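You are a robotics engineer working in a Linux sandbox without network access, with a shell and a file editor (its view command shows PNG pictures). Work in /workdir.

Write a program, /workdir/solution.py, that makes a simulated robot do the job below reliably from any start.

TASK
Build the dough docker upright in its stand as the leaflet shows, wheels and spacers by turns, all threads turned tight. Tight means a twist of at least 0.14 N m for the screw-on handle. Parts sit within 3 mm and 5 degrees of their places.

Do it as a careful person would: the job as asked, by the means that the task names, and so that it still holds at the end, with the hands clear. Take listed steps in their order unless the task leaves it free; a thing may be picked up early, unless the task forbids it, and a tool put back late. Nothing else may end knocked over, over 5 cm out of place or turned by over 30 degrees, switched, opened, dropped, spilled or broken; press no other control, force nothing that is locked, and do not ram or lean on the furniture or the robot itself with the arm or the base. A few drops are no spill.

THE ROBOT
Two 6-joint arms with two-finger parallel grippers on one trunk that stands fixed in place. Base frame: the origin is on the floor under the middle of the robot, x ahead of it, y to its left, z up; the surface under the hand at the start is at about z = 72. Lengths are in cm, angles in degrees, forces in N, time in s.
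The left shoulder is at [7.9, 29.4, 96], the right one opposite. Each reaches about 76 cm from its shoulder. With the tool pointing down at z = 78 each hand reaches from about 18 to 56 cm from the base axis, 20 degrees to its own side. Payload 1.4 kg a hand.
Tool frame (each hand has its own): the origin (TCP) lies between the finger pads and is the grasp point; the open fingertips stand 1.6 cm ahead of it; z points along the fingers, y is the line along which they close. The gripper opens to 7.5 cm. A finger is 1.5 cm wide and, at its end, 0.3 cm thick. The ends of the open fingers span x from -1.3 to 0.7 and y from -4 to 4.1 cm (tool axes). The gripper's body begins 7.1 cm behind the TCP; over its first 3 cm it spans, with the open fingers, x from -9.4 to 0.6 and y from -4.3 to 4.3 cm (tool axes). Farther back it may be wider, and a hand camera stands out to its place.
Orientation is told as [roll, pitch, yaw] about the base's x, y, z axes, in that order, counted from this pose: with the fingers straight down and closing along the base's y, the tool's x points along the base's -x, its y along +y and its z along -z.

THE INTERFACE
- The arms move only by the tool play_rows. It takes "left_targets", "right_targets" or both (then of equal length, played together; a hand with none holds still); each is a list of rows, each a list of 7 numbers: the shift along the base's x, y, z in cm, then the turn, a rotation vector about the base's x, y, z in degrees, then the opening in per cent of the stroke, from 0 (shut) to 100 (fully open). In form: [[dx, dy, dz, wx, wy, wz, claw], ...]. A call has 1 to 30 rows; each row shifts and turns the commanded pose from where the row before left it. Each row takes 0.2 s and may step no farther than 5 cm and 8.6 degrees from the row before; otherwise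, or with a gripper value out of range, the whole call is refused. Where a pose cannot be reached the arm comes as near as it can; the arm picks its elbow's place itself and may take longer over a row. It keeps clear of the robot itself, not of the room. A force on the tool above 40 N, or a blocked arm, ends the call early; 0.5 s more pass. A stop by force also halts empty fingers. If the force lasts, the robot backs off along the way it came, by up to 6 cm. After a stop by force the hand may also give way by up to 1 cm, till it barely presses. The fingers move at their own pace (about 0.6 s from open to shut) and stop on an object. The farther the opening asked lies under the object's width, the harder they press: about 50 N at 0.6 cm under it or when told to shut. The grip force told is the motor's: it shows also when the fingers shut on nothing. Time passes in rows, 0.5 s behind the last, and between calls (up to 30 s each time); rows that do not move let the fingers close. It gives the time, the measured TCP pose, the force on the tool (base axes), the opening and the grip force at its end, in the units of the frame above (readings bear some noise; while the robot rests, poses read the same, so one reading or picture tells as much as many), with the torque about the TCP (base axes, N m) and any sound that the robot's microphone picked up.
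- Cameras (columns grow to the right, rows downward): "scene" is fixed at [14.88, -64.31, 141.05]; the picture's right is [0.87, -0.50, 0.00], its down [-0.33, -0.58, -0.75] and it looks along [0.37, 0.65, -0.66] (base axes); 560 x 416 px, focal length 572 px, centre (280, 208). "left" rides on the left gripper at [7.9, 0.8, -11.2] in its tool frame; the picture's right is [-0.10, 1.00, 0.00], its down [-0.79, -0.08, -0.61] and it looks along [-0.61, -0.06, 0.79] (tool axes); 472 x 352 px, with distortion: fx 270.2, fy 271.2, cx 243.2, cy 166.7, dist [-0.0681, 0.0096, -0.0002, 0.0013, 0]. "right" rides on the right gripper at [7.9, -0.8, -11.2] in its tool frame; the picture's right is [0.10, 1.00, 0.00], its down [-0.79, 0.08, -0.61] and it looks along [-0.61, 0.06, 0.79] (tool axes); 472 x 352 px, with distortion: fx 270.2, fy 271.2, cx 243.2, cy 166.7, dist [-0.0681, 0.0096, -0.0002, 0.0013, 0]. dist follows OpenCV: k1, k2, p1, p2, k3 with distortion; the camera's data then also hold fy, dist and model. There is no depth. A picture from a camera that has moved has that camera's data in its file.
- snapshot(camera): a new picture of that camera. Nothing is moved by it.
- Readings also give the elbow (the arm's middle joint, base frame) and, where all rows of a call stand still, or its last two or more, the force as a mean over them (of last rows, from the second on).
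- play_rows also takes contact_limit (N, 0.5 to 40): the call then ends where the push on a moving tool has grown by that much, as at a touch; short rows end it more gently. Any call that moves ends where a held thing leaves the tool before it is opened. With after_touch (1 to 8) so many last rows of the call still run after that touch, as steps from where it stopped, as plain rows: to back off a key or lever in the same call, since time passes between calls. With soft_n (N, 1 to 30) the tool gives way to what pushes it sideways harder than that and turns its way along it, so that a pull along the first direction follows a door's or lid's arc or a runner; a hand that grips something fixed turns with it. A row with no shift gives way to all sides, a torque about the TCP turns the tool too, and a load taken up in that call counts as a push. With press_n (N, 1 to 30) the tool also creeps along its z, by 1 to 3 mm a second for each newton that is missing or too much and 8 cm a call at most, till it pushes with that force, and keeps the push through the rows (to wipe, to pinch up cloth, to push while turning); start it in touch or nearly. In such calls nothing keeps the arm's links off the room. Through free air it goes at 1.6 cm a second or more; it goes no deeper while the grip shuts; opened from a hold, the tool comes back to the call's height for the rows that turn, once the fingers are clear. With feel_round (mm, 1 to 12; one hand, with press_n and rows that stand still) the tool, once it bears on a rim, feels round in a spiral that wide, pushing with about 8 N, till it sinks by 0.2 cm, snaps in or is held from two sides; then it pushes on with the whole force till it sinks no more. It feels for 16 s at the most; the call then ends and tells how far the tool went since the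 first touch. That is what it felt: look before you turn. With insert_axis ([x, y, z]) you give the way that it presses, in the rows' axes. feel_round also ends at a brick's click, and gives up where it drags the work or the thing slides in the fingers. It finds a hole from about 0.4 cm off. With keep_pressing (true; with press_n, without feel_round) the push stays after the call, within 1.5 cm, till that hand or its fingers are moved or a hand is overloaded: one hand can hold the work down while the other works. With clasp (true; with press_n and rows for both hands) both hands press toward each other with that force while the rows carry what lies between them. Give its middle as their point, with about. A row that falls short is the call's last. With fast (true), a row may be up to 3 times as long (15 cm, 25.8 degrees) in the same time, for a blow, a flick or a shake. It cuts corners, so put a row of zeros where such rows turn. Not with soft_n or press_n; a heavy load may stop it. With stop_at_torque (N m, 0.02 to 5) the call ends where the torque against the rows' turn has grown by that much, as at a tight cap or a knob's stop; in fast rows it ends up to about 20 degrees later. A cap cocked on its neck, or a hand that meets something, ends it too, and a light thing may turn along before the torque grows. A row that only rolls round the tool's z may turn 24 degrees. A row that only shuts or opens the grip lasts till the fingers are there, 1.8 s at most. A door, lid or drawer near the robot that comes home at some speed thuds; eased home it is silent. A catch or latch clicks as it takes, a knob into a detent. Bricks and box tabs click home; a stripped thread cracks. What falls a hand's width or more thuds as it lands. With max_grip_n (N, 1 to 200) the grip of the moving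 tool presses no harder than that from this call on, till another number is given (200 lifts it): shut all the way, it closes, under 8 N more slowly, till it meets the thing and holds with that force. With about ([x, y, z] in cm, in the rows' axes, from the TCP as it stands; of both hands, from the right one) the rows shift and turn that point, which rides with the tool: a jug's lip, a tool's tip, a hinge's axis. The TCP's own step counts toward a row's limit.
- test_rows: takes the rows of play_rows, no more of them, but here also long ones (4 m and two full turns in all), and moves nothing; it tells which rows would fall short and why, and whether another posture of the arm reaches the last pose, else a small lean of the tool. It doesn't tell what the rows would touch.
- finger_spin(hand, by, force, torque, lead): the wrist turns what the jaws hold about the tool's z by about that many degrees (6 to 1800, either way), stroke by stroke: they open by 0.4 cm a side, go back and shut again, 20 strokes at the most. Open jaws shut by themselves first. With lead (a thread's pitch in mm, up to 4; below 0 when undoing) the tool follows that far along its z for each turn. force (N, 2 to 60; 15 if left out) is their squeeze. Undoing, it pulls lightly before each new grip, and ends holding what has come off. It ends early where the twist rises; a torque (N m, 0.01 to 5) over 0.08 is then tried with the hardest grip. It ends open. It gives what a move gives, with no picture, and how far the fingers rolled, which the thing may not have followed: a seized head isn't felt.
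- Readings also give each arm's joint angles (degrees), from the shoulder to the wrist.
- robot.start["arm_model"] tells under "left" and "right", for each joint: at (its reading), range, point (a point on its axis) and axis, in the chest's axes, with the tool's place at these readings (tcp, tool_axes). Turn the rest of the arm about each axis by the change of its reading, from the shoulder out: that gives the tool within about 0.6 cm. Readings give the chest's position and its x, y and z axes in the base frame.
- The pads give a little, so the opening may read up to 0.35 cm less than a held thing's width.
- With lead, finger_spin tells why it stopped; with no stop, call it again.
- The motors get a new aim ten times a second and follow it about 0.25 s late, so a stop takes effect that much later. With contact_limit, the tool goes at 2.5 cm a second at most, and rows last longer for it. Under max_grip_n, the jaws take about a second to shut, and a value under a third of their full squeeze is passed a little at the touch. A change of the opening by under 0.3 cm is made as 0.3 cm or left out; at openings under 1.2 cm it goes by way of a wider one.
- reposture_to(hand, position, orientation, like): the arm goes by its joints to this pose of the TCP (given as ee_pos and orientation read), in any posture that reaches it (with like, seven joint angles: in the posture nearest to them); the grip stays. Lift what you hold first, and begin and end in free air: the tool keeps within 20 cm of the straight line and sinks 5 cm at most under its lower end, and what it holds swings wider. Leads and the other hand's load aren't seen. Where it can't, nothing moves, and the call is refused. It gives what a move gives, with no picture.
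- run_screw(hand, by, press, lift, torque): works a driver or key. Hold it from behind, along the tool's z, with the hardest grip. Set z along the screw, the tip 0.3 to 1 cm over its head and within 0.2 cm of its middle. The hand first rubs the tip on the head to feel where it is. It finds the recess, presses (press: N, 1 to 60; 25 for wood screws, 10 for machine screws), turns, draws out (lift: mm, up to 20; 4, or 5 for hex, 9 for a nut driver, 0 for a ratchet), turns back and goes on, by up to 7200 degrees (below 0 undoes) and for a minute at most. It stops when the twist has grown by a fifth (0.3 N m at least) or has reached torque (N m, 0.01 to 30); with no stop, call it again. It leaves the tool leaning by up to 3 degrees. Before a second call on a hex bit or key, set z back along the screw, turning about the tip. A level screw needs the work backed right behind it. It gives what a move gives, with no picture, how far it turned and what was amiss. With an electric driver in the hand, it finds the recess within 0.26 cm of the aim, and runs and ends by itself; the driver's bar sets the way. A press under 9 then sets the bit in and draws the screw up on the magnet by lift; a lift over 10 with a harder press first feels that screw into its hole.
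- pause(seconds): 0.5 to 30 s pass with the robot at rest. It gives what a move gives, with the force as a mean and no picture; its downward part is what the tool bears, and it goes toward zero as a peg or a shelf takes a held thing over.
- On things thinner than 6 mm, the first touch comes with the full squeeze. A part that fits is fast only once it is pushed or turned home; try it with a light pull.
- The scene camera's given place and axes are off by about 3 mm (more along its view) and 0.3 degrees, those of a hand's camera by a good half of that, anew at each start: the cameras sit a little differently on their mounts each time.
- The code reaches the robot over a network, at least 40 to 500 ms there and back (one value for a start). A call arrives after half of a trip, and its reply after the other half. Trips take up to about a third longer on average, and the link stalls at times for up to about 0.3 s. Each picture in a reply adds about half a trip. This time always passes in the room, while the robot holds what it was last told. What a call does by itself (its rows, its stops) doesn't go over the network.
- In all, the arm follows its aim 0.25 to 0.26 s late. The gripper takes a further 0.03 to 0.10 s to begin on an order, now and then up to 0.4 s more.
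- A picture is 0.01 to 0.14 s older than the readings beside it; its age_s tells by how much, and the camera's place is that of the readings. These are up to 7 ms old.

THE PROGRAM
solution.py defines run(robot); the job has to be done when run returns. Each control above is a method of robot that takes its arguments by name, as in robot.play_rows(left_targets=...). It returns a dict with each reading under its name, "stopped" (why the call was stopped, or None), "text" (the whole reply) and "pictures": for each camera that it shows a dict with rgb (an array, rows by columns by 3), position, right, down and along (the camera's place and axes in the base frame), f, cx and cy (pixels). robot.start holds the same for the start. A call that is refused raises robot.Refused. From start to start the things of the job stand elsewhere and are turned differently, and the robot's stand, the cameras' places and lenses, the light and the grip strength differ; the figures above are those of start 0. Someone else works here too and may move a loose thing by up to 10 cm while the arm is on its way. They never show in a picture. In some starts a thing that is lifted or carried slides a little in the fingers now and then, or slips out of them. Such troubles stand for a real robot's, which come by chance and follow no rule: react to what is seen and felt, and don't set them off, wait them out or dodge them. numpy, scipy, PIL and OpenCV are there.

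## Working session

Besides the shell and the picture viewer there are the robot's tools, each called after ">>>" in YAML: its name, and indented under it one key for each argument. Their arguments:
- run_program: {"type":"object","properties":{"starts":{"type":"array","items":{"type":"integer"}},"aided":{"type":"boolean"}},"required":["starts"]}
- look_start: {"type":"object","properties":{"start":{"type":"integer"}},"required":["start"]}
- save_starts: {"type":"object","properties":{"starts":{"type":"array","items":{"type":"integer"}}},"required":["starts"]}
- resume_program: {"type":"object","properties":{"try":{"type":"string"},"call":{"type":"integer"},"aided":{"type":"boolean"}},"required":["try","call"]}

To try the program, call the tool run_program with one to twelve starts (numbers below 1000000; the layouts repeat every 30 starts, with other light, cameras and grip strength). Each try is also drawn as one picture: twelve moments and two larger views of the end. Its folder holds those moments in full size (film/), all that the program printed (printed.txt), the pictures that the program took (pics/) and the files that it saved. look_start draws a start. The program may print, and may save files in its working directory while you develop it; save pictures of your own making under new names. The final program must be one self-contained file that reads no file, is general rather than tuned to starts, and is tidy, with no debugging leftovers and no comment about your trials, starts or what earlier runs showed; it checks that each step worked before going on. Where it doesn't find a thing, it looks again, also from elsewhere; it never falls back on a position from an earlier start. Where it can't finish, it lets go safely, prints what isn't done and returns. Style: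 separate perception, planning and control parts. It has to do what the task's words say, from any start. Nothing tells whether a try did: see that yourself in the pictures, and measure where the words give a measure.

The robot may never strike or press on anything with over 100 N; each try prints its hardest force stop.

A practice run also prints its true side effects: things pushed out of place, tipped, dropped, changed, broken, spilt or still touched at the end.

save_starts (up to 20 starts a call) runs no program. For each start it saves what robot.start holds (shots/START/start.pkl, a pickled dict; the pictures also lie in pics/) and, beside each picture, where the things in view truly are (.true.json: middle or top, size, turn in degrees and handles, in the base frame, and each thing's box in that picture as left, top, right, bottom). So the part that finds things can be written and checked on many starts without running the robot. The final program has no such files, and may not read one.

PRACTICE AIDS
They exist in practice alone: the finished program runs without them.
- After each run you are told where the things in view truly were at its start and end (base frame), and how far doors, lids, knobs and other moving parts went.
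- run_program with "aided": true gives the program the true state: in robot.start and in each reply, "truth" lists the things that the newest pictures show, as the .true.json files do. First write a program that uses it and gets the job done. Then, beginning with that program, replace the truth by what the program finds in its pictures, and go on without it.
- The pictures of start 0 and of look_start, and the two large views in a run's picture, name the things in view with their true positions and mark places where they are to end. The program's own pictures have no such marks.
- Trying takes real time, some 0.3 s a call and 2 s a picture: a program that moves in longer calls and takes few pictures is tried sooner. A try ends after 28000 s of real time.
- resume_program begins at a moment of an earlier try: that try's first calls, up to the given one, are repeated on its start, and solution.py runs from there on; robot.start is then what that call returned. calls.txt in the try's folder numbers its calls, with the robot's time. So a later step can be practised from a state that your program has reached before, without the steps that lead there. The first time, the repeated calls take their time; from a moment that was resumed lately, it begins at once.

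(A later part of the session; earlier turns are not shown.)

```bash
cd /workdir && cat src/m_fitting.py src/n_job.py
```

```text
# ======================================================================================
# The job, part 3: fitting a held part, watched from the side by the other hand's camera.
# ======================================================================================

class Fitting:
    """One part, in one hand, on its way to its seat."""

    HOVER, CAUGHT = 0.35, 0.27

    def __init__(self, scout, hand, name):
        self.scout, self.mover, self.eyes = scout, scout.mover, scout.finder.eyes
        self.rig, self.planner, self.belief = scout.rig, scout.planner, scout.belief
        self.hand, self.name, self.model = hand, name, self.belief.models[name]
        self.seat, self.axes = SEATS[self.model], None

    def foot(self):
        """The end of the part that goes in first, in tool axes."""
        return self.belief.values[self.name] @ self.seat.foot

    def offset(self):
        """Where that end is, seen from the seat's entry."""
        return (inverse(self.planner.entry(self.seat)) @ self.belief.place(self.hand) @ self.foot())[:3, 3]

    def tool_at(self, rise):
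        """The tool's pose that has the part in line with its seat, so far over the entry."""
        entry, foot = self.planner.entry(self.seat), self.foot()
        angle = heading(entry[:3, :3].T @ self.axes @ foot[:3, 0])
        return entry @ shift(z=rise) @ turn(z=self.seat.key * round(angle / self.seat.key)) @ inverse(foot)

    def present(self):
        """Carry the part over its seat, make sure of where that is, and post the other camera."""
        for _ in range(3):
            tools, costs = self.planner.deliveries(self.hand, inverse(self.belief.values[self.name])[None], self.seat)
            for k in np.argsort(costs[0])[:min(4, np.isfinite(costs).sum())]:
                self.axes = tools[0, k, :3, :3]
                if self.mover.go(self.hand, self.tool_at(3.0)):
                    break
            else:
                raise Setback(f'the {self.model.kind} cannot be brought to its seat as it is held')
            self.belief.shake(self.name, [0.05, 0.02, 0.05, 0.3, 1, 0.3])
            aimed = self.planner.entry(self.seat)[:3, 3]
            picture = self.eyes.snap(self.hand)
            self.eyes.sight(picture, self.name)
            if not self.eyes.sight(picture, self.seat.base).seen:
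                self.scout.look_at(other(self.hand), self.belief.spot('stand', [0, 0, 5]), 34, 40)
            if np.linalg.norm(self.planner.entry(self.seat)[:3, 3] - aimed) < 2:
                return self.post_watcher()
        raise Setback('the stand does not stay in its place')

    def post_watcher(self):
        """Set the other hand's camera so that it looks across the holding fingers and sees both parts."""
        watcher, seat = other(self.hand), self.seat
        self.rig.preset_fingers(watcher, STROKE)
        for across, distance in ((95, 1.0), (70, 1.2), (120, 1.4)):
            toward = heading(self.belief.place(self.hand)[:3, 2] - self.belief.place(self.hand)[:3, 0]) + side_of(self.hand) * across
            views = self.planner.viewpoints(watcher, self.planner.entry(seat)[:3, 3], seat.distance * distance, seat.dip, toward)
            if self.mover.visit(watcher, views) and len(self.eyes.look(watcher, seat.base, self.name)) == 2:
                return
        raise Setback(f'the {self.model.kind} and its seat cannot be seen together')

    def watch(self, both=True):
        """Look from the side, and from behind. Tells whether the part was seen."""
        seen = self.eyes.look(other(self.hand), self.seat.base, self.name)
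        if both and self.model is not SPINDLE:
            seen |= self.eyes.look(self.hand, self.name, self.seat.base)
        return self.name in seen

    def touched(self):
        """Allow for what the two parts may have done to each other."""
        self.belief.shake(self.name, [0.03, 0.03, 0.03, 0.3, 1, 0.3])
        if self.seat.base == 'spindle':
            self.belief.loosen('spindle', [0, 0, 0, 0.3, 0.3, 0.3])

    def align(self):
        """Hover over the entry, so that lowering by the shoulder leads into it."""
        self.mover.straight(self.hand, self.tool_at(self.HOVER + 0.15))
        for attempt in range(5):
            entry = self.planner.entry(self.seat)[:3, 3]
            sinking = self.rig.point_slopes(self.hand, entry)[:, 1]
            foot = carry(self.belief.place(self.hand), self.foot()[:3, 3])
            target = entry + sinking / sinking[2] * np.clip(foot[2] - entry[2], self.HOVER - 0.1, self.HOVER + 0.1)
            if attempt > 1 and np.linalg.norm((foot - target)[:2]) < 0.09:
                return
            self.rig.trim(self.hand, self.foot()[:3, 3], target, 0.06)
            self.watch()

    def engage(self):
        """Get the part a little way into or onto its seat."""
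        for _ in range(4):
            self.align()
            self.rig.lower(self.hand, self.foot()[:3, 3], self.offset()[2] + (0.55 if self.model is SPINDLE else 0.75))
            self.touched()
            self.watch()
            if self.offset()[2] < -self.CAUGHT and np.linalg.norm(self.offset()[:2]) < 0.6:
                return
            self.mover.straight(self.hand, self.tool_at(1.0))
            self.touched()
            self.watch()
        self.give_up('does not go onto its seat')

    def push(self, depth):
        """Go on to this depth. Where the part hangs, it is eased back and centred."""
        for _ in range(3):
            self.mover.straight(self.hand, self.tool_at(-depth), free=False, pace=0.6)
            self.touched()
            self.watch(both=False)
            if self.offset()[2] < 0.7 - depth:
                return True
            self.mover.straight(self.hand, self.tool_at(self.offset()[2] + 0.3), free=False)
        return False

    def give_up(self, reason):
        self.mover.straight(self.hand, self.tool_at(3.0), free=False, pace=1.0)
        raise Setback(f'the {self.model.kind} {reason}')


class Screwing:
    """Turns the engaged handle in quarter turns about the spindle, with a new grip for each."""

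    PITCH = 0.125
    RISING, TIGHT = 0.25, 0.35

    def __init__(self, fitting):
        self.rig, self.belief, self.hand = fitting.rig, fitting.belief, fitting.hand
        self.axis, self.first = self.belief.place('spindle'), self.belief.place(self.hand)
        self.feed, self.strokes = 0.0, 0

    def angle(self):
        return rotation_vector(inverse(self.axis) @ self.belief.place(self.hand) @ inverse(self.first) @ self.axis)[2]

    def swing_to(self, end, press=0.0, **options):
        start = self.angle()
        angles = np.linspace(start, end, 2 + int(abs(end - start) / 6.2))[1:]
        tools = [self.axis @ shift(z=-self.feed - press) @ turn(z=angle) @ inverse(self.axis) @ self.first for angle in angles]
        return self.rig.follow(self.hand, self.rig.kinematics[self.hand].solve(tools), **options)

    def regrip(self, angle):
        self.rig.set_fingers(self.hand, 5.5)
        self.swing_to(angle)
        if not self.rig.grip(self.hand, HANDLE.width):
            raise Dropped('the handle is no longer on the spindle')

    def resists(self):
        """Turn on slowly, and tell whether the twist grows to well over what counts as tight."""
        tool = self.belief.place(self.hand)
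        axis = tool @ inverse(self.first) @ self.axis
        tools = [axis @ turn(z=-angle) @ inverse(axis) @ tool for angle in np.arange(1, 25) / 2]
        self.rig.follow(self.hand, self.rig.kinematics[self.hand].solve(tools), free=False, stop_at_torque=self.TIGHT)
        return 'torque' in self.rig.stopped

    def tighten(self, strokes):
        """Tells whether the handle came tight within so many strokes."""
        for _ in range(strokes):
            for _ in range(3):
                if self.swing_to(-QUARTER, 0.05, free=False, stop_at_torque=self.RISING):
                    break
                if self.resists():
                    return True
            self.strokes += 1
            self.feed = min(self.feed + self.PITCH / 4, TIP - SHOULDER - 0.45)
            self.regrip(0.0)
        return False

    def undo(self):
        self.swing_to(0.0, free=False)
        for _ in range(self.strokes + 1):
            self.regrip(-QUARTER)
            self.feed = max(self.feed - self.PITCH / 4, 0.0)
            self.swing_to(0.0, free=False)


# ======================================================================================
# The job, part 4: its steps, in the leaflet's order.
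# ======================================================================================

class Job:
    TRIES = 7

    def __init__(self, robot):
        self.rig = Rig(robot)
        self.belief, self.eyes = self.rig.belief, Eyes(self.rig)
        self.planner, self.finder = Planner(self.belief, self.rig.openings), Finder(self.eyes)
        self.mover = Mover(self.rig, self.planner)
        self.scout = Scout(self.mover, self.finder)
        self.picker = Picker(self.scout)
        self.parts, self.count = [SPINDLE, *RINGS, HANDLE], 0

    def build(self):
        if 'stand' not in self.belief.models:
            self.scout.survey()
        while self.parts:
            self.persist(self.parts[0])
            self.finder.wanted[self.parts.pop(0)] -= 1

    def held(self):
        return next(((hand, name) for hand in HANDS for name in self.planner.held_by(hand)), None)

    def persist(self, model):
        """Fit one part, starting over after each setback."""
        for attempt in range(self.TRIES):
            try:
                if not self.held():
                    self.picker.take(model)
                elif attempt % 2 == 0 and model is not SPINDLE:
                    self.picker.lay_down(*self.held(), SEATS[model])
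                    self.picker.take(model)
                fitting = Fitting(self.scout, *self.held())
                fitting.present()
                fitting.engage()
                {SPINDLE: self.seat_spindle, HANDLE: self.screw_handle}.get(model, self.seat_ring)(fitting)
                return
            except Setback as setback:
                print(f'{setback}.')
                if isinstance(setback, Dropped) and self.fell_into_place(model):
                    return
        raise Setback(f'the {model.kind} could not be fitted')

    def clear_hands(self):
        for hand in sorted(HANDS, key=lambda hand: -np.linalg.norm(self.belief.spot(hand)[:2] - self.belief.spot('stand')[:2])):
            self.mover.park(hand)

    def fell_into_place(self, model):
        """After a part has slipped: take the hand away, and see whether the part went to its seat by itself."""
        hand, name = self.held()
        seat = SEATS[model]
        off = (inverse(self.planner.entry(seat)) @ self.belief.place(name) @ seat.foot)[:3, 3]
        self.finder.lose(name)
        if np.linalg.norm(off[:2]) < 3 and model is not HANDLE:
            self.mover.draw_back(hand, model.width + 2)
            self.clear_hands()
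            return self.spindle_stands(hand) if model is SPINDLE else self.ring_is_on(model, hand, 0.0)
        self.mover.draw_back(hand, STROKE)
        self.clear_hands()
        return False

    def shows(self, name, hand, height):
        """Whether a part of the docker is seen in its place, from where a hand is or from elsewhere."""
        if name in self.eyes.look(hand, 'stand', 'spindle', name):
            return True
        for looker in (other(hand), hand):
            views = self.planner.viewpoints(looker, self.belief.spot('stand', [0, 0, height]), 20, 30)
            if self.mover.visit(looker, views) and name in self.eyes.look(looker, 'stand', 'spindle', name):
                return True
            self.mover.park(looker)
        return False

    def spindle_stands(self, hand):
        self.belief.put('spindle', shift(z=SOCKET_FLOOR), [0.05, 0.05, 0.05, 0.7, 0.7, 1], 'stand', SPINDLE)
        if self.shows('spindle', hand, 12):
            return True
        self.finder.lose('spindle')
        return False

    def seat_spindle(self, fitting):
        if not fitting.push(SOCKET_TOP - SOCKET_FLOOR + 0.3) and fitting.offset()[2] > -2.5:
            fitting.give_up('jams in the stand')
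        self.belief.attach('spindle', 'stand')
        self.mover.draw_back(fitting.hand, 4.0)
        if not self.spindle_stands(fitting.hand):
            raise Setback('the spindle is not seen in the stand')
        self.clear_hands()

    def ring_is_on(self, ring, hand, spin):
        """See whether one more ring lies on the stack; if so it counts as part of the spindle from now on."""
        height = stack_top(self.count) + ring.height / 2
        self.belief.put('top ring', shift(z=height) @ turn(z=spin), [0.03, 0.03, 0.08, 0.5, 0.5, 10], 'spindle', ring)
        seen = self.shows('top ring', hand, SOCKET_FLOOR + height)
        self.belief.forget('top ring')
        if seen:
            self.count += 1
            self.belief.models['spindle'] = spindle_model(self.count)
        return seen

    def seat_ring(self, fitting):
        depth = min(DEEPEST, TIP - stack_top(self.count) - 0.3)
        if not fitting.push(2.5):
            fitting.give_up('hangs on the shoulder of the spindle')
        if depth > 3:
            fitting.push(depth)
        spin = heading(self.belief.relative(fitting.name, 'spindle')[0][:3, 0])
        self.finder.lose(fitting.name)
        self.mover.draw_back(fitting.hand, fitting.model.width + 1.5)
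        self.belief.loosen('spindle', [0, 0, 0, 0.5, 0.5, 0.5])
        if not self.ring_is_on(fitting.model, fitting.hand, spin):
            raise Setback(f'the {fitting.model.kind} is not seen on the stack')
        self.finder.last_seen.pop(fitting.model)
        self.clear_hands()

    def screw_handle(self, fitting):
        screwing, watcher = Screwing(fitting), other(fitting.hand)
        for _ in range(3):
            before = fitting.offset()[2]
            if not self.mover.park(watcher, wide=True):
                fitting.give_up('has no room to be turned')
            tight = screwing.tighten(30)
            self.belief.put('handle', inverse(screwing.first) @ screwing.axis @ shift(z=TIP + before) @ inverse(MOUTH),
                            [0.3, 0.1, 0.1, 3, 2, 2], fitting.hand)
            self.eyes.unsettle('stand')
            self.eyes.unsettle('spindle')
            fitting.post_watcher()
            fitting.watch()
            height = fitting.offset()[2]
            if tight and height < SHOULDER - TIP + 0.35:
                break
            if tight or height > before - 0.15:
                self.mover.park(watcher, wide=True)
                screwing.undo()
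                fitting.give_up('does not run down its thread')
        else:
            raise Setback('the handle does not come tight')
        self.belief.attach('handle', 'spindle')
        self.mover.draw_back(fitting.hand, STROKE)

    def let_go(self):
        """Lay down what a hand still holds, and take both hands away."""
        try:
            if self.held() and self.belief.models[self.held()[1]] is not SPINDLE:
                self.picker.lay_down(*self.held())
        except Setback as setback:
            print(f'{setback}.')
        for hand in HANDS:
            self.mover.park(hand)


def run(robot):
    job = Job(robot)
    try:
        job.build()
    except (Setback, robot.Refused) as trouble:
        print(f'Not done: {trouble}. Still to fit: {", ".join(part.kind for part in job.parts)}.')
    job.let_go()
```

```bash
cd /workdir && cat src/h_planning.py src/l_hands.py
```

```text
# ======================================================================================
# Planning: free postures, paths, viewpoints and grasps.
# ======================================================================================

TABLE_TOP = box(200, 300, 60, TABLE).moved(shift(x=110))
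OWN_BODY = [box(60, 96, 0, 85).moved(shift(x=-16)), box(20, 36, 85, 140).moved(shift(x=-4)),
            *(drum(4, 85, 101).moved(shift(6, y)) for y in (30, -30))]
FAR = 4.0
APPROACH = 5.0


def tool_axes(yaw, tilt, lean=0.0):
    """Fingers that point toward yaw, raised by tilt from straight down, the camera beneath them."""
    return spins(UP, yaw) @ spins([0, -1, 0], tilt) @ spins([1, 0, 0], lean) @ FINGERS_DOWN


def poses(positions, axes):
    result = np.zeros(axes.shape[:-2] + (4, 4))
    result[..., :3, :3], result[..., :3, 3], result[..., 3, 3] = axes, positions, 1
    return result


def grid(*values):
    return [axis.ravel() for axis in np.meshgrid(*(np.asarray(v, float) for v in values), indexing='ij')]


def between(a, b, step):
    """Postures from a (left out) to b, no joint moving more than step from one to the next."""
    count = max(1, int(np.ceil(np.abs(b - a).max() / step)))
    return a + (b - a) * np.arange(1, count + 1)[:, None] / count


def room_round(points, tools, blocks):
    """For each tool pose: the least distance of these points of the tool from the blocks, FAR at most."""
    middle = (points.min(0) + points.max(0)) / 2
    radius = np.linalg.norm(points - middle, axis=1).max()
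    placed = points @ np.swapaxes(tools[:, :3, :3], 1, 2) + tools[:, None, :3, 3]
    room = np.full(len(tools), FAR)
    for block in blocks:
        near = block.distance(tools[:, :3, :3] @ middle + tools[:, :3, 3]) - radius < room
        if near.any():
            room[near] = np.minimum(room[near], block.distance(placed[near]).min(1))
    return room


class Planner:
    """All postures here are true ones: the joint readings plus the errors that the belief has found."""

    def __init__(self, belief, openings):
        self.belief, self.kinematics, self.openings = belief, belief.kinematics, openings
        self.keep_out, self.failed_grasps = [], []
        self.random = np.random.default_rng(0)

    def slack(self, hand, joints):
        return self.kinematics[hand].slack(joints - self.belief.joint_error(hand))

    def strain(self, hand, joints):
        """How awkward postures are: near a limit, or with the wrist far from straight. Infinite if out of reach."""
        slack = self.slack(hand, joints)
        strain = np.maximum(15 - slack, 0) / 10 + np.abs(joints[..., 4] - 90) / 60 + np.abs(joints[..., 5]) / 200
        return np.where(slack > 3, strain, np.inf)

    def thing_blocks(self, names):
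        return [block.moved(self.belief.place(name)) for name in names for block in self.belief.models[name].blocks]

    def held_by(self, hand):
        return [name for name in self.belief.models if self.belief.parents[name] == hand]

    def arm_blocks(self, hand):
        joints = self.belief.true_joints(hand)
        tool, marks = self.kinematics[hand].forward(joints), self.kinematics[hand].skeleton(joints)
        blocks = [block.moved(tool) for block in gripper_at(hand, self.openings[hand]).blocks]
        blocks += [rod(a, b, 4.0) for a, b in zip(marks, marks[1:])]
        return [Block(block.place, block.half + [0, 0, 1.5], block.radius + 1.5) for block in blocks]

    def obstacles(self, hand):
        names = [name for name in self.belief.models if self.belief.parents[name] != hand]
        return [TABLE_TOP, *self.keep_out, *self.thing_blocks(names), *self.arm_blocks(other(hand))]

    def body_room(self, hand, joints, blocks):
        """The room round the arm behind its fingers. The robot shuns its own body by where it reads the arm to be."""
        kinematics, skin = self.kinematics[hand], gripper_at(hand, STROKE).body_skin
        marks = kinematics.skeleton(joints)
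        forearm = marks[:, 1:2] + (marks[:, 2:3] - marks[:, 1:2]) * np.linspace(0, 1, 7)[:, None]
        links = np.concatenate([forearm, marks[:, 3:]], axis=1)
        rooms = [block.distance(links).min(1) - 4.0 for block in blocks]
        rooms.append(room_round(skin, kinematics.forward(joints), [*blocks, *OWN_BODY]))
        rooms.append(room_round(skin, kinematics.forward(joints - self.belief.joint_error(hand)), OWN_BODY) - 1.5)
        return np.min(rooms, axis=0)

    def clearance(self, hand, joints, blocks):
        """For each posture: the room round the whole arm and what it holds."""
        load = [carry(self.belief.values[name], self.belief.models[name].skin) for name in self.held_by(hand)]
        front = np.vstack([gripper_at(hand, self.openings[hand]).finger_skin, *load])
        return np.minimum(room_round(front, self.kinematics[hand].forward(joints), [*blocks, *OWN_BODY]),
                          self.body_room(hand, joints, blocks))

    def path(self, hand, goal, margin=2.0):
        """Postures that lead to goal with margin all round, by way of up to three others; or None."""
        start, blocks = self.belief.true_joints(hand), self.obstacles(hand)
        kinematics = self.kinematics[hand]
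        ends = self.clearance(hand, np.array([start, goal]), blocks) - 0.15
        spots = kinematics.forward(np.array([start, goal]))[:, :3, 3]

        def is_free(postures):
            away = np.linalg.norm(kinematics.forward(postures)[:, None, :3, 3] - spots, axis=2)
            return np.all(self.clearance(hand, postures, blocks) >= np.minimum(margin, (ends + 0.15 * away).min(1)))

        routes = [[goal]]
        for spread in (3, 6, 11, 18, 28):
            lifts = self.random.normal([0, -0.9, 0.2, -0.2, 0, 0], [0.4, 0.6, 0.8, 0.9, 0.6, 0.6], (3, 25, 6)) * spread
            first, middle, last = lifts + np.array([start, (start + goal) / 2, goal])[:, None]
            options = [[a, goal] for a in (*middle, *first[:8], *last[:8])] + [[a, b, goal] for a, b in zip(first, last)]
            options += [[a, m, b, goal] for a, m, b in zip(first, middle, last)] if spread > 6 else []
            options = [route for route in options if self.slack(hand, np.array(route[:-1])).min() > 2]
            routes += sorted(options, key=lambda route: np.abs(np.diff([start, *route], axis=0)).max(1).sum())
        for route in routes if ends[1] > 0 else ():
            legs = list(zip([start, *route], route))
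            if is_free(np.array(route)) and all(is_free(between(a, b, 1.5)) for a, b in legs):
                return np.vstack([between(a, b, 4.0) for a, b in legs])
        return None

    def line(self, hand, goal, step=1.5):
        """Postures that take the tool straight to a pose, as far as the arm can follow."""
        start = self.belief.place(hand)
        way, turning = np.split(step_between(start, goal), 2)
        count = max(1, int(np.ceil(max(np.linalg.norm(way) / step, np.linalg.norm(turning) / 6))))
        tools = [pose(start[:3, 3] + way * k / count, rotation(turning * k / count) @ start[:3, :3]) for k in range(1, count + 1)]
        postures = self.kinematics[hand].solve(tools)
        return postures[np.logical_and.accumulate(self.slack(hand, postures) > -4)]

    def free_postures(self, hand, tools, cost, margin=2.5):
        """Of tool poses with these costs, the free postures, cheapest first."""
        joints = self.kinematics[hand].solve(tools)
        cost = cost + self.strain(hand, joints)
        order = [k for k in np.argsort(cost) if np.isfinite(cost[k])]
        blocks = self.obstacles(hand)
        for first in range(0, len(order), 40):
            batch = joints[order[first:first + 40]]
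            yield from batch[self.clearance(hand, batch, blocks) >= margin]

    def viewpoints(self, hand, target, distance, dip, toward=None, rise=8.0):
        """Free postures whose camera has target rise degrees above its axis, best first.

        It is wanted at this distance, looking down by dip degrees, and toward this heading if one is given.
        """
        mount = self.belief.values[hand + ' camera']
        ray = mount[:3, :3] @ rotation([rise, 0, 0]) @ UP
        outward = heading(target - self.kinematics[hand].points[0])
        yaw, tilt, away = grid(outward + np.arange(-100, 101, 10), np.arange(-35, 71, 5), distance * np.array([0.85, 1, 1.2, 1.45]))
        axes = tool_axes(yaw, tilt)
        sight = axes @ ray
        tools = poses(target - sight * away[:, None] - axes @ mount[:3, 3], axes)
        cost = np.abs(np.log(away / distance)) * 5 + np.abs(np.degrees(np.arcsin(-sight[:, 2])) - dip) / 20
        return self.free_postures(hand, tools, cost + (0 if toward is None else np.abs(wrap(yaw - toward)) / 15))

    def entry(self, seat):
        return self.belief.place(seat.base) @ shift(z=seat.entry)

    def deliveries(self, hand, holds, seat):
        """For each hold (rows) and each turn of the thing on its seat (columns): the tool's pose at the entry, and its cost."""
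        entry, kinematics = self.entry(seat), self.kinematics[hand]
        turned = np.array([turn(z=angle) @ inverse(seat.foot) for angle in range(0, 360, max(seat.key, 10))]) @ holds[:, None]
        postures = [kinematics.solve(entry @ move @ turned) for move in seat.moves]
        costs = np.max([self.strain(hand, joints) for joints in postures], axis=0)
        for joints in postures if seat.sweeps else ():
            able = np.isfinite(costs)
            room = self.body_room(hand, joints[able], []) if able.any() else 0
            costs[able] += np.where(room > 0.3, np.maximum(2.5 - room, 0) / 2, np.inf)
        return entry @ turned, costs

    def grasps(self, name, seat=None):
        """The ways in which a hand can take a thing and then bring it to a seat, best first."""
        model, place = self.belief.models[name], self.belief.place(name)
        holds, costs = model_holds(model)
        others = [thing for thing in self.belief.models if thing != name and self.belief.parents[thing] not in HANDS]
        boards = [thing for thing in others if self.belief.models[thing] is BOARD]
        floors = [TABLE_TOP, *self.thing_blocks(boards)]
        things = self.thing_blocks(thing for thing in others if thing not in boards)
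        stations = np.array([shift(z=rise) @ place @ holds for rise in (0, APPROACH / 2, APPROACH)])
        for failed in self.failed_grasps:
            alike = np.einsum('ij,nij->n', failed[:3, :3], stations[0, :, :3, :3]) > 2.8
            costs = costs + 1.5 * alike * (np.linalg.norm(stations[0, :, :3, 3] - failed[:3, 3], axis=1) < 2)
        found = []
        for hand in HANDS:
            joints = self.kinematics[hand].solve(stations)
            total = costs + self.strain(hand, joints).max(0) + max(0, -side_of(hand) * place[1, 3]) / 20
            index = np.flatnonzero(np.isfinite(total))
            if seat and len(index):
                total[index] += self.deliveries(hand, holds[index], seat)[1].min(1)
                index = index[np.isfinite(total[index])]
            if not len(index):
                continue
            body = np.min([self.body_room(hand, station[index], floors + things) for station in joints], axis=0)
            for gap in model.gaps:
                opening = min(model.width + 2 * gap, STROKE)
                skin = np.vstack([gripper_at(hand, width).finger_skin for width in (opening, model.width)])
                below = room_round(skin, stations[0, index], floors)
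                beside = np.min([room_round(skin, station[index], things) for station in stations], axis=0)
                tight = np.maximum(1.2 - beside, 0) * 2 + np.maximum(2 - body, 0) + (model.gaps[0] - gap) * 2
                found += [Grasp(total[index[k]] + tight[k], name, hand, holds[index[k]], opening)
                          for k in np.flatnonzero((below > 0.1) & (beside > 0.15) & (body > 0.9))]
        return sorted(found, key=lambda grasp: grasp.cost)

    def ground_under(self, point, reach):
        """The height of the level ground round a point; None where a board's edge runs there."""
        boards = self.thing_blocks(name for name, model in self.belief.models.items() if model is BOARD)
        beyond = min((np.max(np.abs(carry(inverse(block.place), point))[:2] - block.half[:2]) for block in boards), default=0)
        return TABLE + BOARD_HEIGHT if beyond < -reach else TABLE if beyond > reach and len(boards) == 2 else None

    def resting_places(self, hand, name, seat=None):
        """Free, level places on which a hand can lay what it holds. With a seat: only those good for going on to it."""
        belief, model = self.belief, self.belief.models[name]
        things = self.thing_blocks(thing for thing, kind in belief.models.items() if thing != name and kind is not BOARD)
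        reach, spots = np.linalg.norm(model.skin[:, :2], axis=1).max(), []
        for x, y in zip(*grid(np.arange(27, 50, 3), np.arange(-42, 43, 3))):
            ground = self.ground_under([x, y, TABLE], reach + 0.5)
            if ground and min(block.distance(np.array([x, y, ground + 0.5])) for block in things) > reach + 3:
                spots.append([x, y, ground + model.height / 2])
        if not spots:
            return
        places = np.array([pose(spot) @ turn(z=angle) for spot in spots for angle in range(0, 360, 20)])
        hold = inverse(belief.values[name])
        stations = [self.kinematics[hand].solve(shift(z=rise) @ places @ hold) for rise in (0, APPROACH)]
        costs = np.max([self.strain(hand, joints) for joints in stations], axis=0) / 2
        costs += np.linalg.norm(places[:, :2, 3] - [38, 0.6 * belief.spot(name)[1]], axis=1) / 15 + (places[:, 2, 3] < TABLE + model.height / 2 + 0.5)
        if model is HANDLE and seat:
            toward = unit(self.kinematics[hand].points[0][:2] - places[:, :2, 3])
            costs += 2 * (1 - (toward * places[:, :2, 0]).sum(1))
        blocks = [TABLE_TOP, *things]
        for k in [k for k in np.argsort(costs) if np.isfinite(costs[k])][:60]:
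            if self.body_room(hand, np.array([joints[k] for joints in stations]), blocks).min() > 1.5:
                before = belief.saved()
                belief.put(name, places[k], np.zeros(6))
                good = not seat or bool(self.grasps(name, seat))
                belief.restore(before)
                if good:
                    yield places[k]


Grasp = collections.namedtuple('Grasp', 'cost name hand hold opening')

# Where a thing goes: its foot enters the base at a height, turned by a multiple of key. The tool must be able to make the moves
# from there, which may sweep near the robot's body. The other camera watches from a distance, looking down by dip.
Seat = collections.namedtuple('Seat', 'base entry foot key moves sweeps distance dip')
QUARTER = 90.0
DEEPEST = 6.0
SEATS = {SPINDLE: Seat('stand', SOCKET_TOP, np.eye(4), 90, [shift(z=3), shift(z=SOCKET_FLOOR - SOCKET_TOP)], False, 22, 28),
         HANDLE: Seat('spindle', TIP, MOUTH, 1, [shift(z=2.5), turn(z=-QUARTER / 2), turn(z=-QUARTER - 5)], True, 19, 10),
         **{ring: Seat('spindle', TIP, shift(z=-ring.height / 2), 1, [shift(z=2.5), shift(z=-DEEPEST)], False, 19, 10)
            for ring in (WHEEL, SPACER)}}


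def model_holds(model):
    """Tool poses in a thing's own axes by which it can be held, and how little each is liked."""
    if model is SPINDLE:
        yaw, tilt = grid(np.arange(0, 360, 10), [15, 20, 25, 30, 35])
        return poses([0, 0, TIP - 3.5], tool_axes(yaw, tilt)), np.abs(tilt - 22) / 15
    if model is HANDLE:
        yaw, tilt, lean, along = grid([180, 0], [-14, 0, 12, 24], [0, -12, 12, -22, 22], [0.9, -0.5])
        axes = tool_axes(yaw, tilt, lean)
        tips = np.column_stack([along, 0 * yaw, -0.9 + 0.013 * np.abs(tilt) + 0.04 * np.abs(lean)])
        return poses(tips - axes @ [0, 0, 1.6], axes), np.abs(tilt) / 20 + np.abs(lean) / 12 + (0.9 - along) / 2
    yaw, tilt, up = grid(np.arange(0, 360, 9), np.arange(-4, 53, 7), [0.22, 0.45])
    axes, back = tool_axes(yaw, tilt), (0.4 if model is WHEEL else 0.15) - 0.02 * np.maximum(tilt - 31, 0)
    corners = spins(UP, yaw)[:, :, 0] * -back[:, None] + (up - model.height / 2)[:, None] * UP
    return poses(corners - axes @ Gripper.CORNER, axes), np.maximum((31 - tilt) / 12, (tilt - 31) / 7) + (up - 0.22) * 5


# ======================================================================================
# The job, part 2: taking things up and laying them down.
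# ======================================================================================

class Picker:
    """Gets things into a hand, held so that they can go onto their seats."""

    def __init__(self, scout):
        self.scout, self.mover, self.finder, self.eyes = scout, scout.mover, scout.finder, scout.finder.eyes
        self.rig, self.planner, self.belief = scout.rig, scout.planner, scout.belief

    def best_grasp(self, model, seat):
        grasps = [grasp for name in self.finder.known(model) for grasp in self.planner.grasps(name, seat)[:1]]
        return min(grasps, key=lambda grasp: grasp.cost, default=None)

    def take(self, model):
        """Take a thing of this kind. One that lies awkwardly is first laid down in a better way."""
        self.scout.hunt(model)
        grasp = self.best_grasp(model, SEATS[model])
        if grasp is None:
            grasp = self.best_grasp(model, None)
            if grasp is None:
                self.finder.lose(self.finder.known(model)[0])
                raise Setback(f'no hand can get at the {model.kind}')
            grasp = self.pick(grasp, None)
            self.lay_down(grasp.hand, grasp.name, SEATS[model])
            grasp = self.best_grasp(model, SEATS[model])
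            if grasp is None:
                raise Setback(f'the {model.kind} lies so that it cannot be fitted')
        return self.pick(grasp, SEATS[model])

    def tool_for(self, grasp, rise=0.0):
        return shift(z=rise) @ self.belief.place(grasp.name) @ grasp.hold

    def approach(self, grasp, seat):
        """Go over the thing and look at it from near by. Gives the grasp that is best by that look."""
        model = self.belief.models[grasp.name]
        for _ in range(4):
            self.rig.preset_fingers(grasp.hand, grasp.opening)
            if not self.mover.go(grasp.hand, self.tool_for(grasp, APPROACH)):
                self.planner.failed_grasps.append(self.tool_for(grasp))
                raise Setback(f'there is no free way to the {model.kind}')
            aimed = self.tool_for(grasp)
            if grasp.name not in self.scout.review(grasp.hand):
                if grasp.name in self.belief.models:
                    self.finder.lose(grasp.name)
                raise Setback(f'the {model.kind} is not where it was')
            grasps = self.planner.grasps(grasp.name, seat)
            for option in grasps:
                off = step_between(aimed, self.tool_for(option))
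                near = np.linalg.norm(off[:3]) < 1.5 and np.linalg.norm(off[3:]) < 15
                if option.hand == grasp.hand and near and option.cost < grasps[0].cost + 0.6:
                    return option
            if not grasps:
                break
            if grasps[0].hand != grasp.hand:
                self.mover.park(grasp.hand)
            grasp = grasps[0]
        raise Setback(f'no grasp fits the {model.kind}')

    def pick(self, grasp, seat):
        """Take a thing up, with a look before each stage."""
        grasp = self.approach(grasp, seat)
        hand, name, model = grasp.hand, grasp.name, self.belief.models[grasp.name]
        self.rig.preset_fingers(hand, grasp.opening)
        self.mover.straight(hand, self.tool_for(grasp, APPROACH - 1.5))
        self.mover.straight(hand, self.tool_for(grasp, 1.5))
        if not self.eyes.look(hand, name):
            self.mover.rise(hand, APPROACH)
            raise Setback(f'the {model.kind} is not under the hand')
        self.mover.straight(hand, self.tool_for(grasp, 0.3))
        self.rig.trim(hand, Gripper.CORNER, carry(self.tool_for(grasp), Gripper.CORNER), 0.15, 0.1)
        self.eyes.look(hand, name)
        off = (inverse(self.tool_for(grasp)) @ self.belief.place(hand))[:3, 3]
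        if np.linalg.norm(off) > 0.6 or not self.rig.grip(hand, model.width):
            self.planner.failed_grasps.append(self.tool_for(grasp))
            self.rig.set_fingers(hand, grasp.opening)
            self.mover.rise(hand, APPROACH)
            self.eyes.unsettle(name)
            raise Setback(f'the fingers did not get hold of the {model.kind}')
        self.belief.attach(name, hand)
        if model is HANDLE:
            lying = self.belief.values[name]
            self.belief.values[name] = pose(lying[:3, 3], swing(lying[:3, 1], [0, np.sign(lying[1, 1]), 0]) @ lying[:3, :3])
        self.belief.shake(name, [0.2, 0.3, 0.1, 2, 2, 2])
        self.belief.loosen(name, [0, 0, 0, 0, 0, 6 * (model is WHEEL)])
        self.mover.rise(hand, APPROACH)
        self.eyes.look(hand, name)
        return grasp

    def lay_down(self, hand, name, seat=None):
        """Lay a held thing on a free place; with a seat, on one from which it can be taken there."""
        model = self.belief.models[name]
        for place in itertools.islice(self.planner.resting_places(hand, name, seat), 4):
            if self.mover.go(hand, shift(z=APPROACH) @ place @ inverse(self.belief.values[name])):
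                break
        else:
            raise Setback(f'there is no free place for the {model.kind}')
        self.scout.review(hand)
        self.mover.straight(hand, shift(z=0.4) @ place @ inverse(self.belief.values[name]))
        middle = self.belief.values[name][:3, 3]
        self.rig.lower(hand, middle, self.belief.spot(name)[2] - place[2, 3] + 0.2)
        self.rig.set_fingers(hand, min(model.width + 2, STROKE))
        self.belief.attach(name, None)
        self.eyes.unsettle(name)
        self.belief.assume(name, None, place, [99, 99, 0.05, 0.5, 0.5, 99])
        self.mover.rise(hand, APPROACH)
        self.scout.review(hand)
```

```bash
cd /workdir && cat src/e_models.py src/f_belief.py src/g_eyes.py
```

```text
# ======================================================================================
# Perception, part 2: what the things and the grippers look like.
# ======================================================================================

TABLE = 72.0
BOARD_HEIGHT = 1.0
SOCKET_TOP, SOCKET_FLOOR = 5.2, 1.2
SEAT, SHOULDER, TIP = 7.4, 20.5, 21.75
HANDLE_LENGTH = 7.4
MOUTH = shift(x=HANDLE_LENGTH / 2) @ turn(y=-90)
WHEEL_HEIGHT, SPACER_HEIGHT = 1.8, 1.0
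PEG_ON_BOARD = np.array([5.0, 6.2])


class Model:
    """A kind of thing: its shape for the eyes, its blocks for the planner, and the width by which it is held.

    shape_aloft: its shape off the table, where what lies behind a white thing may be brighter still.
    gaps: how far from its sides the open fingers may pass, the best first.
    """

    def __init__(self, kind, shape, blocks=(), height=0.0, width=0.0, gaps=(0.9, 0.5)):
        self.kind, self.shape, self.blocks = kind, shape, list(blocks)
        self.height, self.width, self.gaps = height, width, gaps
        self.shape_aloft = shape.untinted() if kind == 'wheel' else shape
        self.skin = shape.points[np.unique(np.round(shape.points / 0.8), axis=0, return_index=True)[1]]


def stand_model():
    solids = [prism(rectangle(16, 12), 0, SOCKET_FLOOR, 'blue'), prism(rectangle(4.3, 4.3), SOCKET_FLOOR, SOCKET_TOP)]
    shape = Shape(solids, [(rectangle(2.5, 2.5), shift(z=SOCKET_TOP))], spacing=0.25)
    return Model('stand', shape, [box(16, 12, 0, SOCKET_FLOOR), box(4.3, 4.3, 0, SOCKET_TOP)])


def board_model():
    shape = Shape([prism(rectangle(32, 27), 0, BOARD_HEIGHT, 'slate', creases=False)], spacing=0.4)
    return Model('board', shape, [box(32, 27, 0, BOARD_HEIGHT)])


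def bore(half):
    return [(circle(0.54), turn(x=flip) @ shift(z=half)) for flip in (0, 180)]


def wheel_model():
    half = WHEEL_HEIGHT / 2
    spike = stack([(circle(0.27, 8), 1.47), (circle(0.16, 8), 2.73)], 'white', creases=False)
    spikes = [spike.moved(turn(z=18 * k) @ shift(z=-0.505 * (-1) ** k) @ turn(y=90)) for k in range(20)]
    shape = Shape([prism(circle(1.52), -half, half, 'white'), *spikes], bore(half), spacing=0.2)
    return Model('wheel', shape, [drum(2.75, -half, half)], WHEEL_HEIGHT, 5.4)


def spacer_model():
    half = SPACER_HEIGHT / 2
    shape = Shape([prism(circle(1.2), -half, half, 'red')], bore(half))
    return Model('spacer', shape, [drum(1.2, -half, half)], SPACER_HEIGHT, 2.4)


def stack_top(count):
    return SEAT + sum(ring.height for ring in RINGS[:count])


def spindle_model(count):
    """The spindle with so many rings on it."""
    top = stack_top(count)
    solids = [prism(rectangle(2.4, 2.4, 0.3), 0, SEAT - 0.35, 'wood', creases=False), prism(circle(1.15), SEAT - 0.35, SEAT),
              prism(circle(0.4), SHOULDER - 0.1, TIP)]
    solids += [prism(circle(0.5), top, SHOULDER)] if top < SHOULDER - 0.3 else []
    for k, ring in enumerate(RINGS[:count]):
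        radius, material = (1.2, 'red') if ring is SPACER else (1.52, None)
        solids.append(prism(circle(radius), stack_top(k), stack_top(k + 1), material))
    blocks = [box(2.4, 2.4, 0, SEAT), drum(0.8, SEAT, TIP)] + [drum(2.75, SEAT, top)] * (count > 0)
    return Model('spindle', Shape(solids), blocks, TIP, 1.0, [2.0])


def handle_model():
    """The handle as it lies, with x toward its mouth."""
    solids = [prism(rectangle(2.4, 2.4, 0.3), 1.45, HANDLE_LENGTH, 'wood', creases=False), prism(circle(1.12), 0, 1.45)]
    shape = Shape([solid.moved(MOUTH) for solid in solids], [(circle(0.43), MOUTH @ turn(x=180))])
    return Model('handle', shape, [box(HANDLE_LENGTH, 2.4, -1.2, 1.2)], 2.4, 2.4)


def holder_model():
    return Model('holder', Shape([prism(rectangle(3.6, 3.6), 0, 2.5, 'dark')], spacing=0.3), [box(3.8, 3.8, 0, 2.6)])


def peg_model():
    return Model('peg', Shape([prism(circle(0.3, 8), 0, 1)]), [drum(0.6, 0, 1.3)])


STAND, BOARD, WHEEL, SPACER = stand_model(), board_model(), wheel_model(), spacer_model()
RINGS = [WHEEL, SPACER] * 4 + [WHEEL]
SPINDLE, HANDLE, HOLDER, PEG = spindle_model(0), handle_model(), holder_model(), peg_model()


def loft(*layers):
    """The convex body spanned by rectangles, each given as z, least and most x, least and most y."""
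    return Solid([[x, y, z] for z, x0, x1, y0, y1 in layers for x in (x0, x1) for y in (y0, y1)], creases=False)


class Gripper:
    """The gripper of one hand at one opening, in tool axes. CORNER is the lowest point of tilted fingers."""

    FINGER = [loft((1.6, -0.57, 0.54, 0.03, 0.29), (0.4, -1.67, 0.54, 0.03, 0.5), (-1.0, -2.6, 0.54, 0.03, 0.76)),
              loft((-1.0, -2.6, 0.54, 0, 0.76), (-3.2, -4.3, 0.65, 0, 1.5), (-5.4, -4.3, 0.65, 0, 2.5)),
              loft((-3.2, -4.3, -4, 0, 1.5), (-5.2, -9.4, -4, 0, 2.4), (-7.2, -9.4, 0.65, 0, 2.5), (-5.4, -4, 0.65, 0, 2.5))]
    CORNER = np.array([0.54, 0.0, 1.6])

    def __init__(self, hand, opening):
        y = 0.8 if hand == 'left' else -0.8
        sides = [pose([0, side * opening / 2, 0], np.diag([1, side, 1])) for side in (1, -1)]
        self.fingers = [solid.moved(side) for solid in self.FINGER for side in sides]
        self.body = [loft((-5.7, -9.4, 0.6, -4, 4), (-7.1, -9.4, 0.6, -4.6, 4.6), (-10.1, -9.4, 0.6, -4.6, 4.6)),
                     prism(circle(3.0, 12) + [-4.4, 0], -19, -10),
                     loft((-11.3, -2, 8, y - 0.7, y + 0.7), (-14, -2, 8, y - 0.7, y + 0.7)),
                     loft((-10.6, 7, 10.6, y - 1.3, y + 1.3), (-14.2, 7, 10.6, y - 1.3, y + 1.3))]
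        self.finger_skin = np.vstack([solid.skin(0.7 if k < 2 else 1.8) for k, solid in enumerate(self.fingers)])
        self.body_skin = np.vstack([solid.skin(1.6) for solid in self.body])
        self.blocks = [box(5, opening + 2, -4, 1.6).moved(shift(x=-1.8)),
                       box(10, max(opening + 5, 9.2), -10.1, -4).moved(shift(x=-4.4)),
                       drum(3.2, -19, -10).moved(shift(x=-4.4)), box(12, 2.6, -14.2, -10.6).moved(shift(4.6, y))]


@functools.lru_cache(maxsize=None)
def gripper(hand, quarters):
    return Gripper(hand, quarters / 4)


def gripper_at(hand, opening):
    return gripper(hand, round(4 * opening))


OPEN_FINGERTIPS = Shape(gripper_at('left', STROKE).fingers[:2], spacing=0.12, above=-0.9)


# ======================================================================================
# Perception, part 3: one estimate of where the arms truly are and where the things lie.
# ======================================================================================

class Belief:
    """A Kalman filter over the errors of the arms' joints and the poses of cameras and things.

    Each unknown has six numbers. A pose is held relative to its parent: the base (None), a
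    hand or another thing. A hand's pose follows from its joint readings, a lasting offset
    for each joint, and the joints' play, which is forgotten as they move.
    """

    OFFSET = np.array([1.5, 2.5, 2.5, 3.0, 3.0, 3.0])
    PLAY = np.array([0.2, 0.25, 0.25, 0.3, 0.25, 0.25])
    PLAY_TRAVEL = 6.0
    DRIFT = 0.008

    def __init__(self, kinematics, joints):
        self.kinematics, self.joints = kinematics, dict(joints)
        self.values, self.slots, self.parents, self.models = {}, {}, {}, {}
        self.covariance = np.zeros((0, 0))
        for hand in HANDS:
            self.put(hand + ' offset', np.zeros(6), self.OFFSET)
            self.put(hand + ' play', np.zeros(6), self.PLAY)

    def put(self, name, value, spread, parent=None, model=None):
        """Enter an unknown, or enter it anew, forgetting all that was known of it."""
        if name not in self.slots:
            self.slots[name] = slice(len(self.covariance), len(self.covariance) + 6)
            self.covariance = np.pad(self.covariance, (0, 6))
        self.values[name], self.parents[name] = value, parent
        if model:
            self.models[name] = model
        self.loosen(name, spread, keep=np.zeros(6))

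    def saved(self):
        return [part.copy() for part in (self.values, self.slots, self.parents, self.models, self.covariance)]

    def restore(self, saved):
        self.values, self.slots, self.parents, self.models, self.covariance = (part.copy() for part in saved)

    def forget(self, name):
        self.models.pop(name, None)

    def loosen(self, name, spread, keep=None):
        """Add doubt: six standard deviations or a covariance."""
        slot = self.slots[name]
        if keep is not None:
            self.covariance[slot] *= keep[:, None]
            self.covariance[:, slot] *= keep
        self.covariance[slot, slot] += spread if np.ndim(spread) == 2 else np.diag(np.square(spread))

    def shake(self, name, spread):
        """Add doubt that is given in the axes of the thing's parent."""
        change = adjoint(inverse(self.values[name]))
        self.loosen(name, change @ np.diag(np.square(spread)) @ change.T)

    def spot(self, name, point=(0, 0, 0)):
        return carry(self.place(name), point)

    def moved(self, hand, joints, travel=0.0):
        travel = np.maximum(np.abs(joints - self.joints[hand]), travel)
        keep = np.exp(-travel / self.PLAY_TRAVEL)
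        self.loosen(hand + ' offset', self.DRIFT * np.sqrt(travel))
        self.values[hand + ' play'] = self.values[hand + ' play'] * keep
        self.loosen(hand + ' play', self.PLAY * np.sqrt(1 - keep ** 2), keep)
        self.joints[hand] = joints

    def joint_error(self, hand):
        return self.values[hand + ' offset'] + self.values[hand + ' play']

    def true_joints(self, hand):
        return self.joints[hand] + self.joint_error(hand)

    def place(self, name):
        """The pose of a hand, camera or thing in the base frame."""
        if name is None:
            return np.eye(4)
        if name in HANDS:
            return self.kinematics[name].forward(self.true_joints(name))
        return self.place(self.parents[name]) @ self.values[name]

    def slopes(self, name):
        """How that pose is nudged, in base axes, by each of the unknowns."""
        if name is None or name in HANDS:
            slopes = np.zeros((6, len(self.covariance)))
            for part in (' offset', ' play') if name else ():
                slopes[:, self.slots[name + part]] = self.kinematics[name].screws(self.true_joints(name))
            return slopes
        slopes = self.slopes(self.parents[name])
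        slopes[:, self.slots[name]] += adjoint(self.place(name))
        return slopes

    def relative(self, name, frame):
        """The pose of one thing in the axes of another, and its slopes in the first one's own axes."""
        place = self.place(name)
        return inverse(self.place(frame)) @ place, adjoint(inverse(place)) @ (self.slopes(name) - self.slopes(frame))

    def doubt(self, name, frame, at=np.eye(4)):
        """The standard deviations of the frame at, which rides on a thing, as seen from another."""
        slopes = adjoint(inverse(at)) @ self.relative(name, frame)[1]
        return np.sqrt(np.diag(slopes @ self.covariance @ slopes.T))

    def attach(self, name, parent, frame=None, value=None):
        """Give a thing a new parent where it is now, or where value in the axes of frame is."""
        if value is not None:
            self.put(name, value, np.zeros(6), frame)
        self.values[name], slopes = self.relative(name, parent)
        change = np.eye(len(self.covariance))
        change[self.slots[name]] = slopes
        self.covariance = change @ self.covariance @ change.T
        self.parents[name] = parent

    def correct(self, slopes, prior, six, left):
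        """Take in that what has these slopes and the covariance prior lies at six, with covariance left."""
        gain = self.covariance @ slopes.T @ np.linalg.inv(prior)
        self.covariance = self.covariance - gain @ (prior - left) @ gain.T
        self.covariance = (self.covariance + self.covariance.T) / 2
        step = gain @ six
        for name, slot in self.slots.items():
            value = self.values[name]
            self.values[name] = value + step[slot] if value.ndim == 1 else value @ nudge(step[slot])

    def assume(self, name, frame, value, spread):
        """Take in that a thing lies at value in the axes of frame, within spread (its own axes)."""
        place, slopes = self.relative(name, frame)
        prior = slopes @ self.covariance @ slopes.T + 1e-8 * np.eye(6)
        gain = prior @ np.linalg.inv(prior + np.diag(np.square(spread)))
        self.correct(slopes, prior, gain @ nudge_of(inverse(place) @ value), prior - gain @ prior)


# ======================================================================================
# Perception, part 4: keeping track of things.
# ======================================================================================

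Sighting = collections.namedtuple('Sighting', 'seen gone')


class Eyes:
    """Takes pictures and lays the things that the belief knows on them."""

    ENOUGH, GOOD, SHORTEST = 0.5, 0.75, 40
    UNREST = {'stand': [0.6, 0.6, 0, 0, 0, 3], 'spindle': [0.05, 0.05, 0.05, 1.5, 1.5, 2], 'wheel': [0.8, 0.8, 0.3, 6, 6, 5],
              'spacer': [0.8, 0.8, 0.3, 8, 8, 0], 'handle': [0.8, 0.8, 0.3, 6, 6, 8]}

    def __init__(self, rig):
        self.rig, self.belief = rig, rig.belief
        for camera, data in rig.robot.start['pictures'].items():
            place = Picture(data).pose
            if camera in HANDS:
                rig.mounts[camera] = inverse(self.belief.place(camera)) @ place
                self.belief.put(camera + ' camera', rig.mounts[camera], [0.13, 0.13, 0.25, 0.2, 0.2, 0.2], camera)
            else:
                self.belief.put(camera + ' camera', place, [0.3, 0.3, 0.8, 0.35, 0.35, 0.35])

    def snap(self, camera):
        picture = self.rig.picture(camera)
        picture.camera = camera + ' camera'
        return picture

    def blockers(self, picture, name=None):
        """What may stand between the camera and a thing."""
        belief, blockers = self.belief, []
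        back = inverse(belief.place(picture.camera))
        for hand in HANDS:
            model = gripper_at(hand, self.rig.openings[hand])
            own = picture.camera == hand + ' camera'
            margin = 0.12 if own or belief.parents.get(name) == hand else 0.5
            blockers.append((model.fingers + model.body[:1 if own else 4], back @ belief.place(hand), margin))
        for thing, model in belief.models.items():
            if thing != name and model is not BOARD:
                blockers.append((model.shape.solids, back @ belief.place(thing), 0.04))
        return blockers

    def clear_pixels(self, picture):
        """1 where no gripper is in the way, else 0."""
        clear = np.ones(picture.rgb.shape[:2], np.float32)
        for solids, place, _ in self.blockers(picture)[:2]:
            for corners in (carry(place, solid.corners) for solid in solids):
                if corners[:, 2].min() > 1:
                    cv2.fillConvexPoly(clear, cv2.convexHull(np.int32(picture.project(corners))), 0)
        return cv2.erode(clear, np.ones((5, 5)))

    def match(self, picture, name):
        belief = self.belief
        place, slopes = belief.relative(name, picture.camera)
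        distance = np.linalg.norm(place[:3, 3])
        axes = place[:3, :3].T @ swing(UP, place[:3, 3])
        floor = np.diag(np.square([0, 0, 0, 0.2, 0.2, 0.2]))
        floor[:3, :3] = axes @ np.diag(np.square(distance * np.array([0.0005, 0.0005, 0.003]))) @ axes.T
        prior = slopes @ belief.covariance @ slopes.T + floor
        if name in HANDS:
            match = Match(picture, OPEN_FINGERTIPS, place, prior)
        else:
            shape = belief.models[name].shape_aloft if belief.parents[name] else belief.models[name].shape
            match = Match(picture, shape, place, prior, self.blockers(picture, name))
        match.slopes = slopes
        return match

    def unsettle(self, name):
        """Allow that a thing has been pushed, or has slid in the fingers."""
        if self.belief.parents[name] in HANDS:
            self.belief.shake(name, [0.5, 0.15, 0.5, 3, 8, 3])
        else:
            self.belief.loosen(name, self.UNREST[self.belief.models[name].kind])

    def sight(self, picture, name):
        """Refine the belief by one thing in one picture, if it is seen there."""
        belief, match = self.belief, self.match(picture, name)
        if match.outline.length < (Match.SHORTEST if name in HANDS else self.SHORTEST):
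            return Sighting(False, False)
        if match.score < self.GOOD and name not in HANDS and belief.models[name].kind in self.UNREST:
            before = belief.saved()
            self.unsettle(name)
            second = self.match(picture, name)
            if second.score > max(match.score, self.ENOUGH) + 0.08 and second.outline.length > 0.7 * match.outline.length:
                match = second
            else:
                belief.restore(before)
        seen = match.support >= self.ENOUGH and match.surprise < 30
        if seen:
            belief.correct(match.slopes, match.prior, match.nudge, match.covariance)
        return Sighting(seen, not seen and match.outline.share > 0.75 and match.support < 0.42)

    def look(self, camera, *names):
        """Take a picture and sight these things in it. Tells which were seen."""
        picture = self.snap(camera)
        return {name for name in names if self.sight(picture, name).seen}
```

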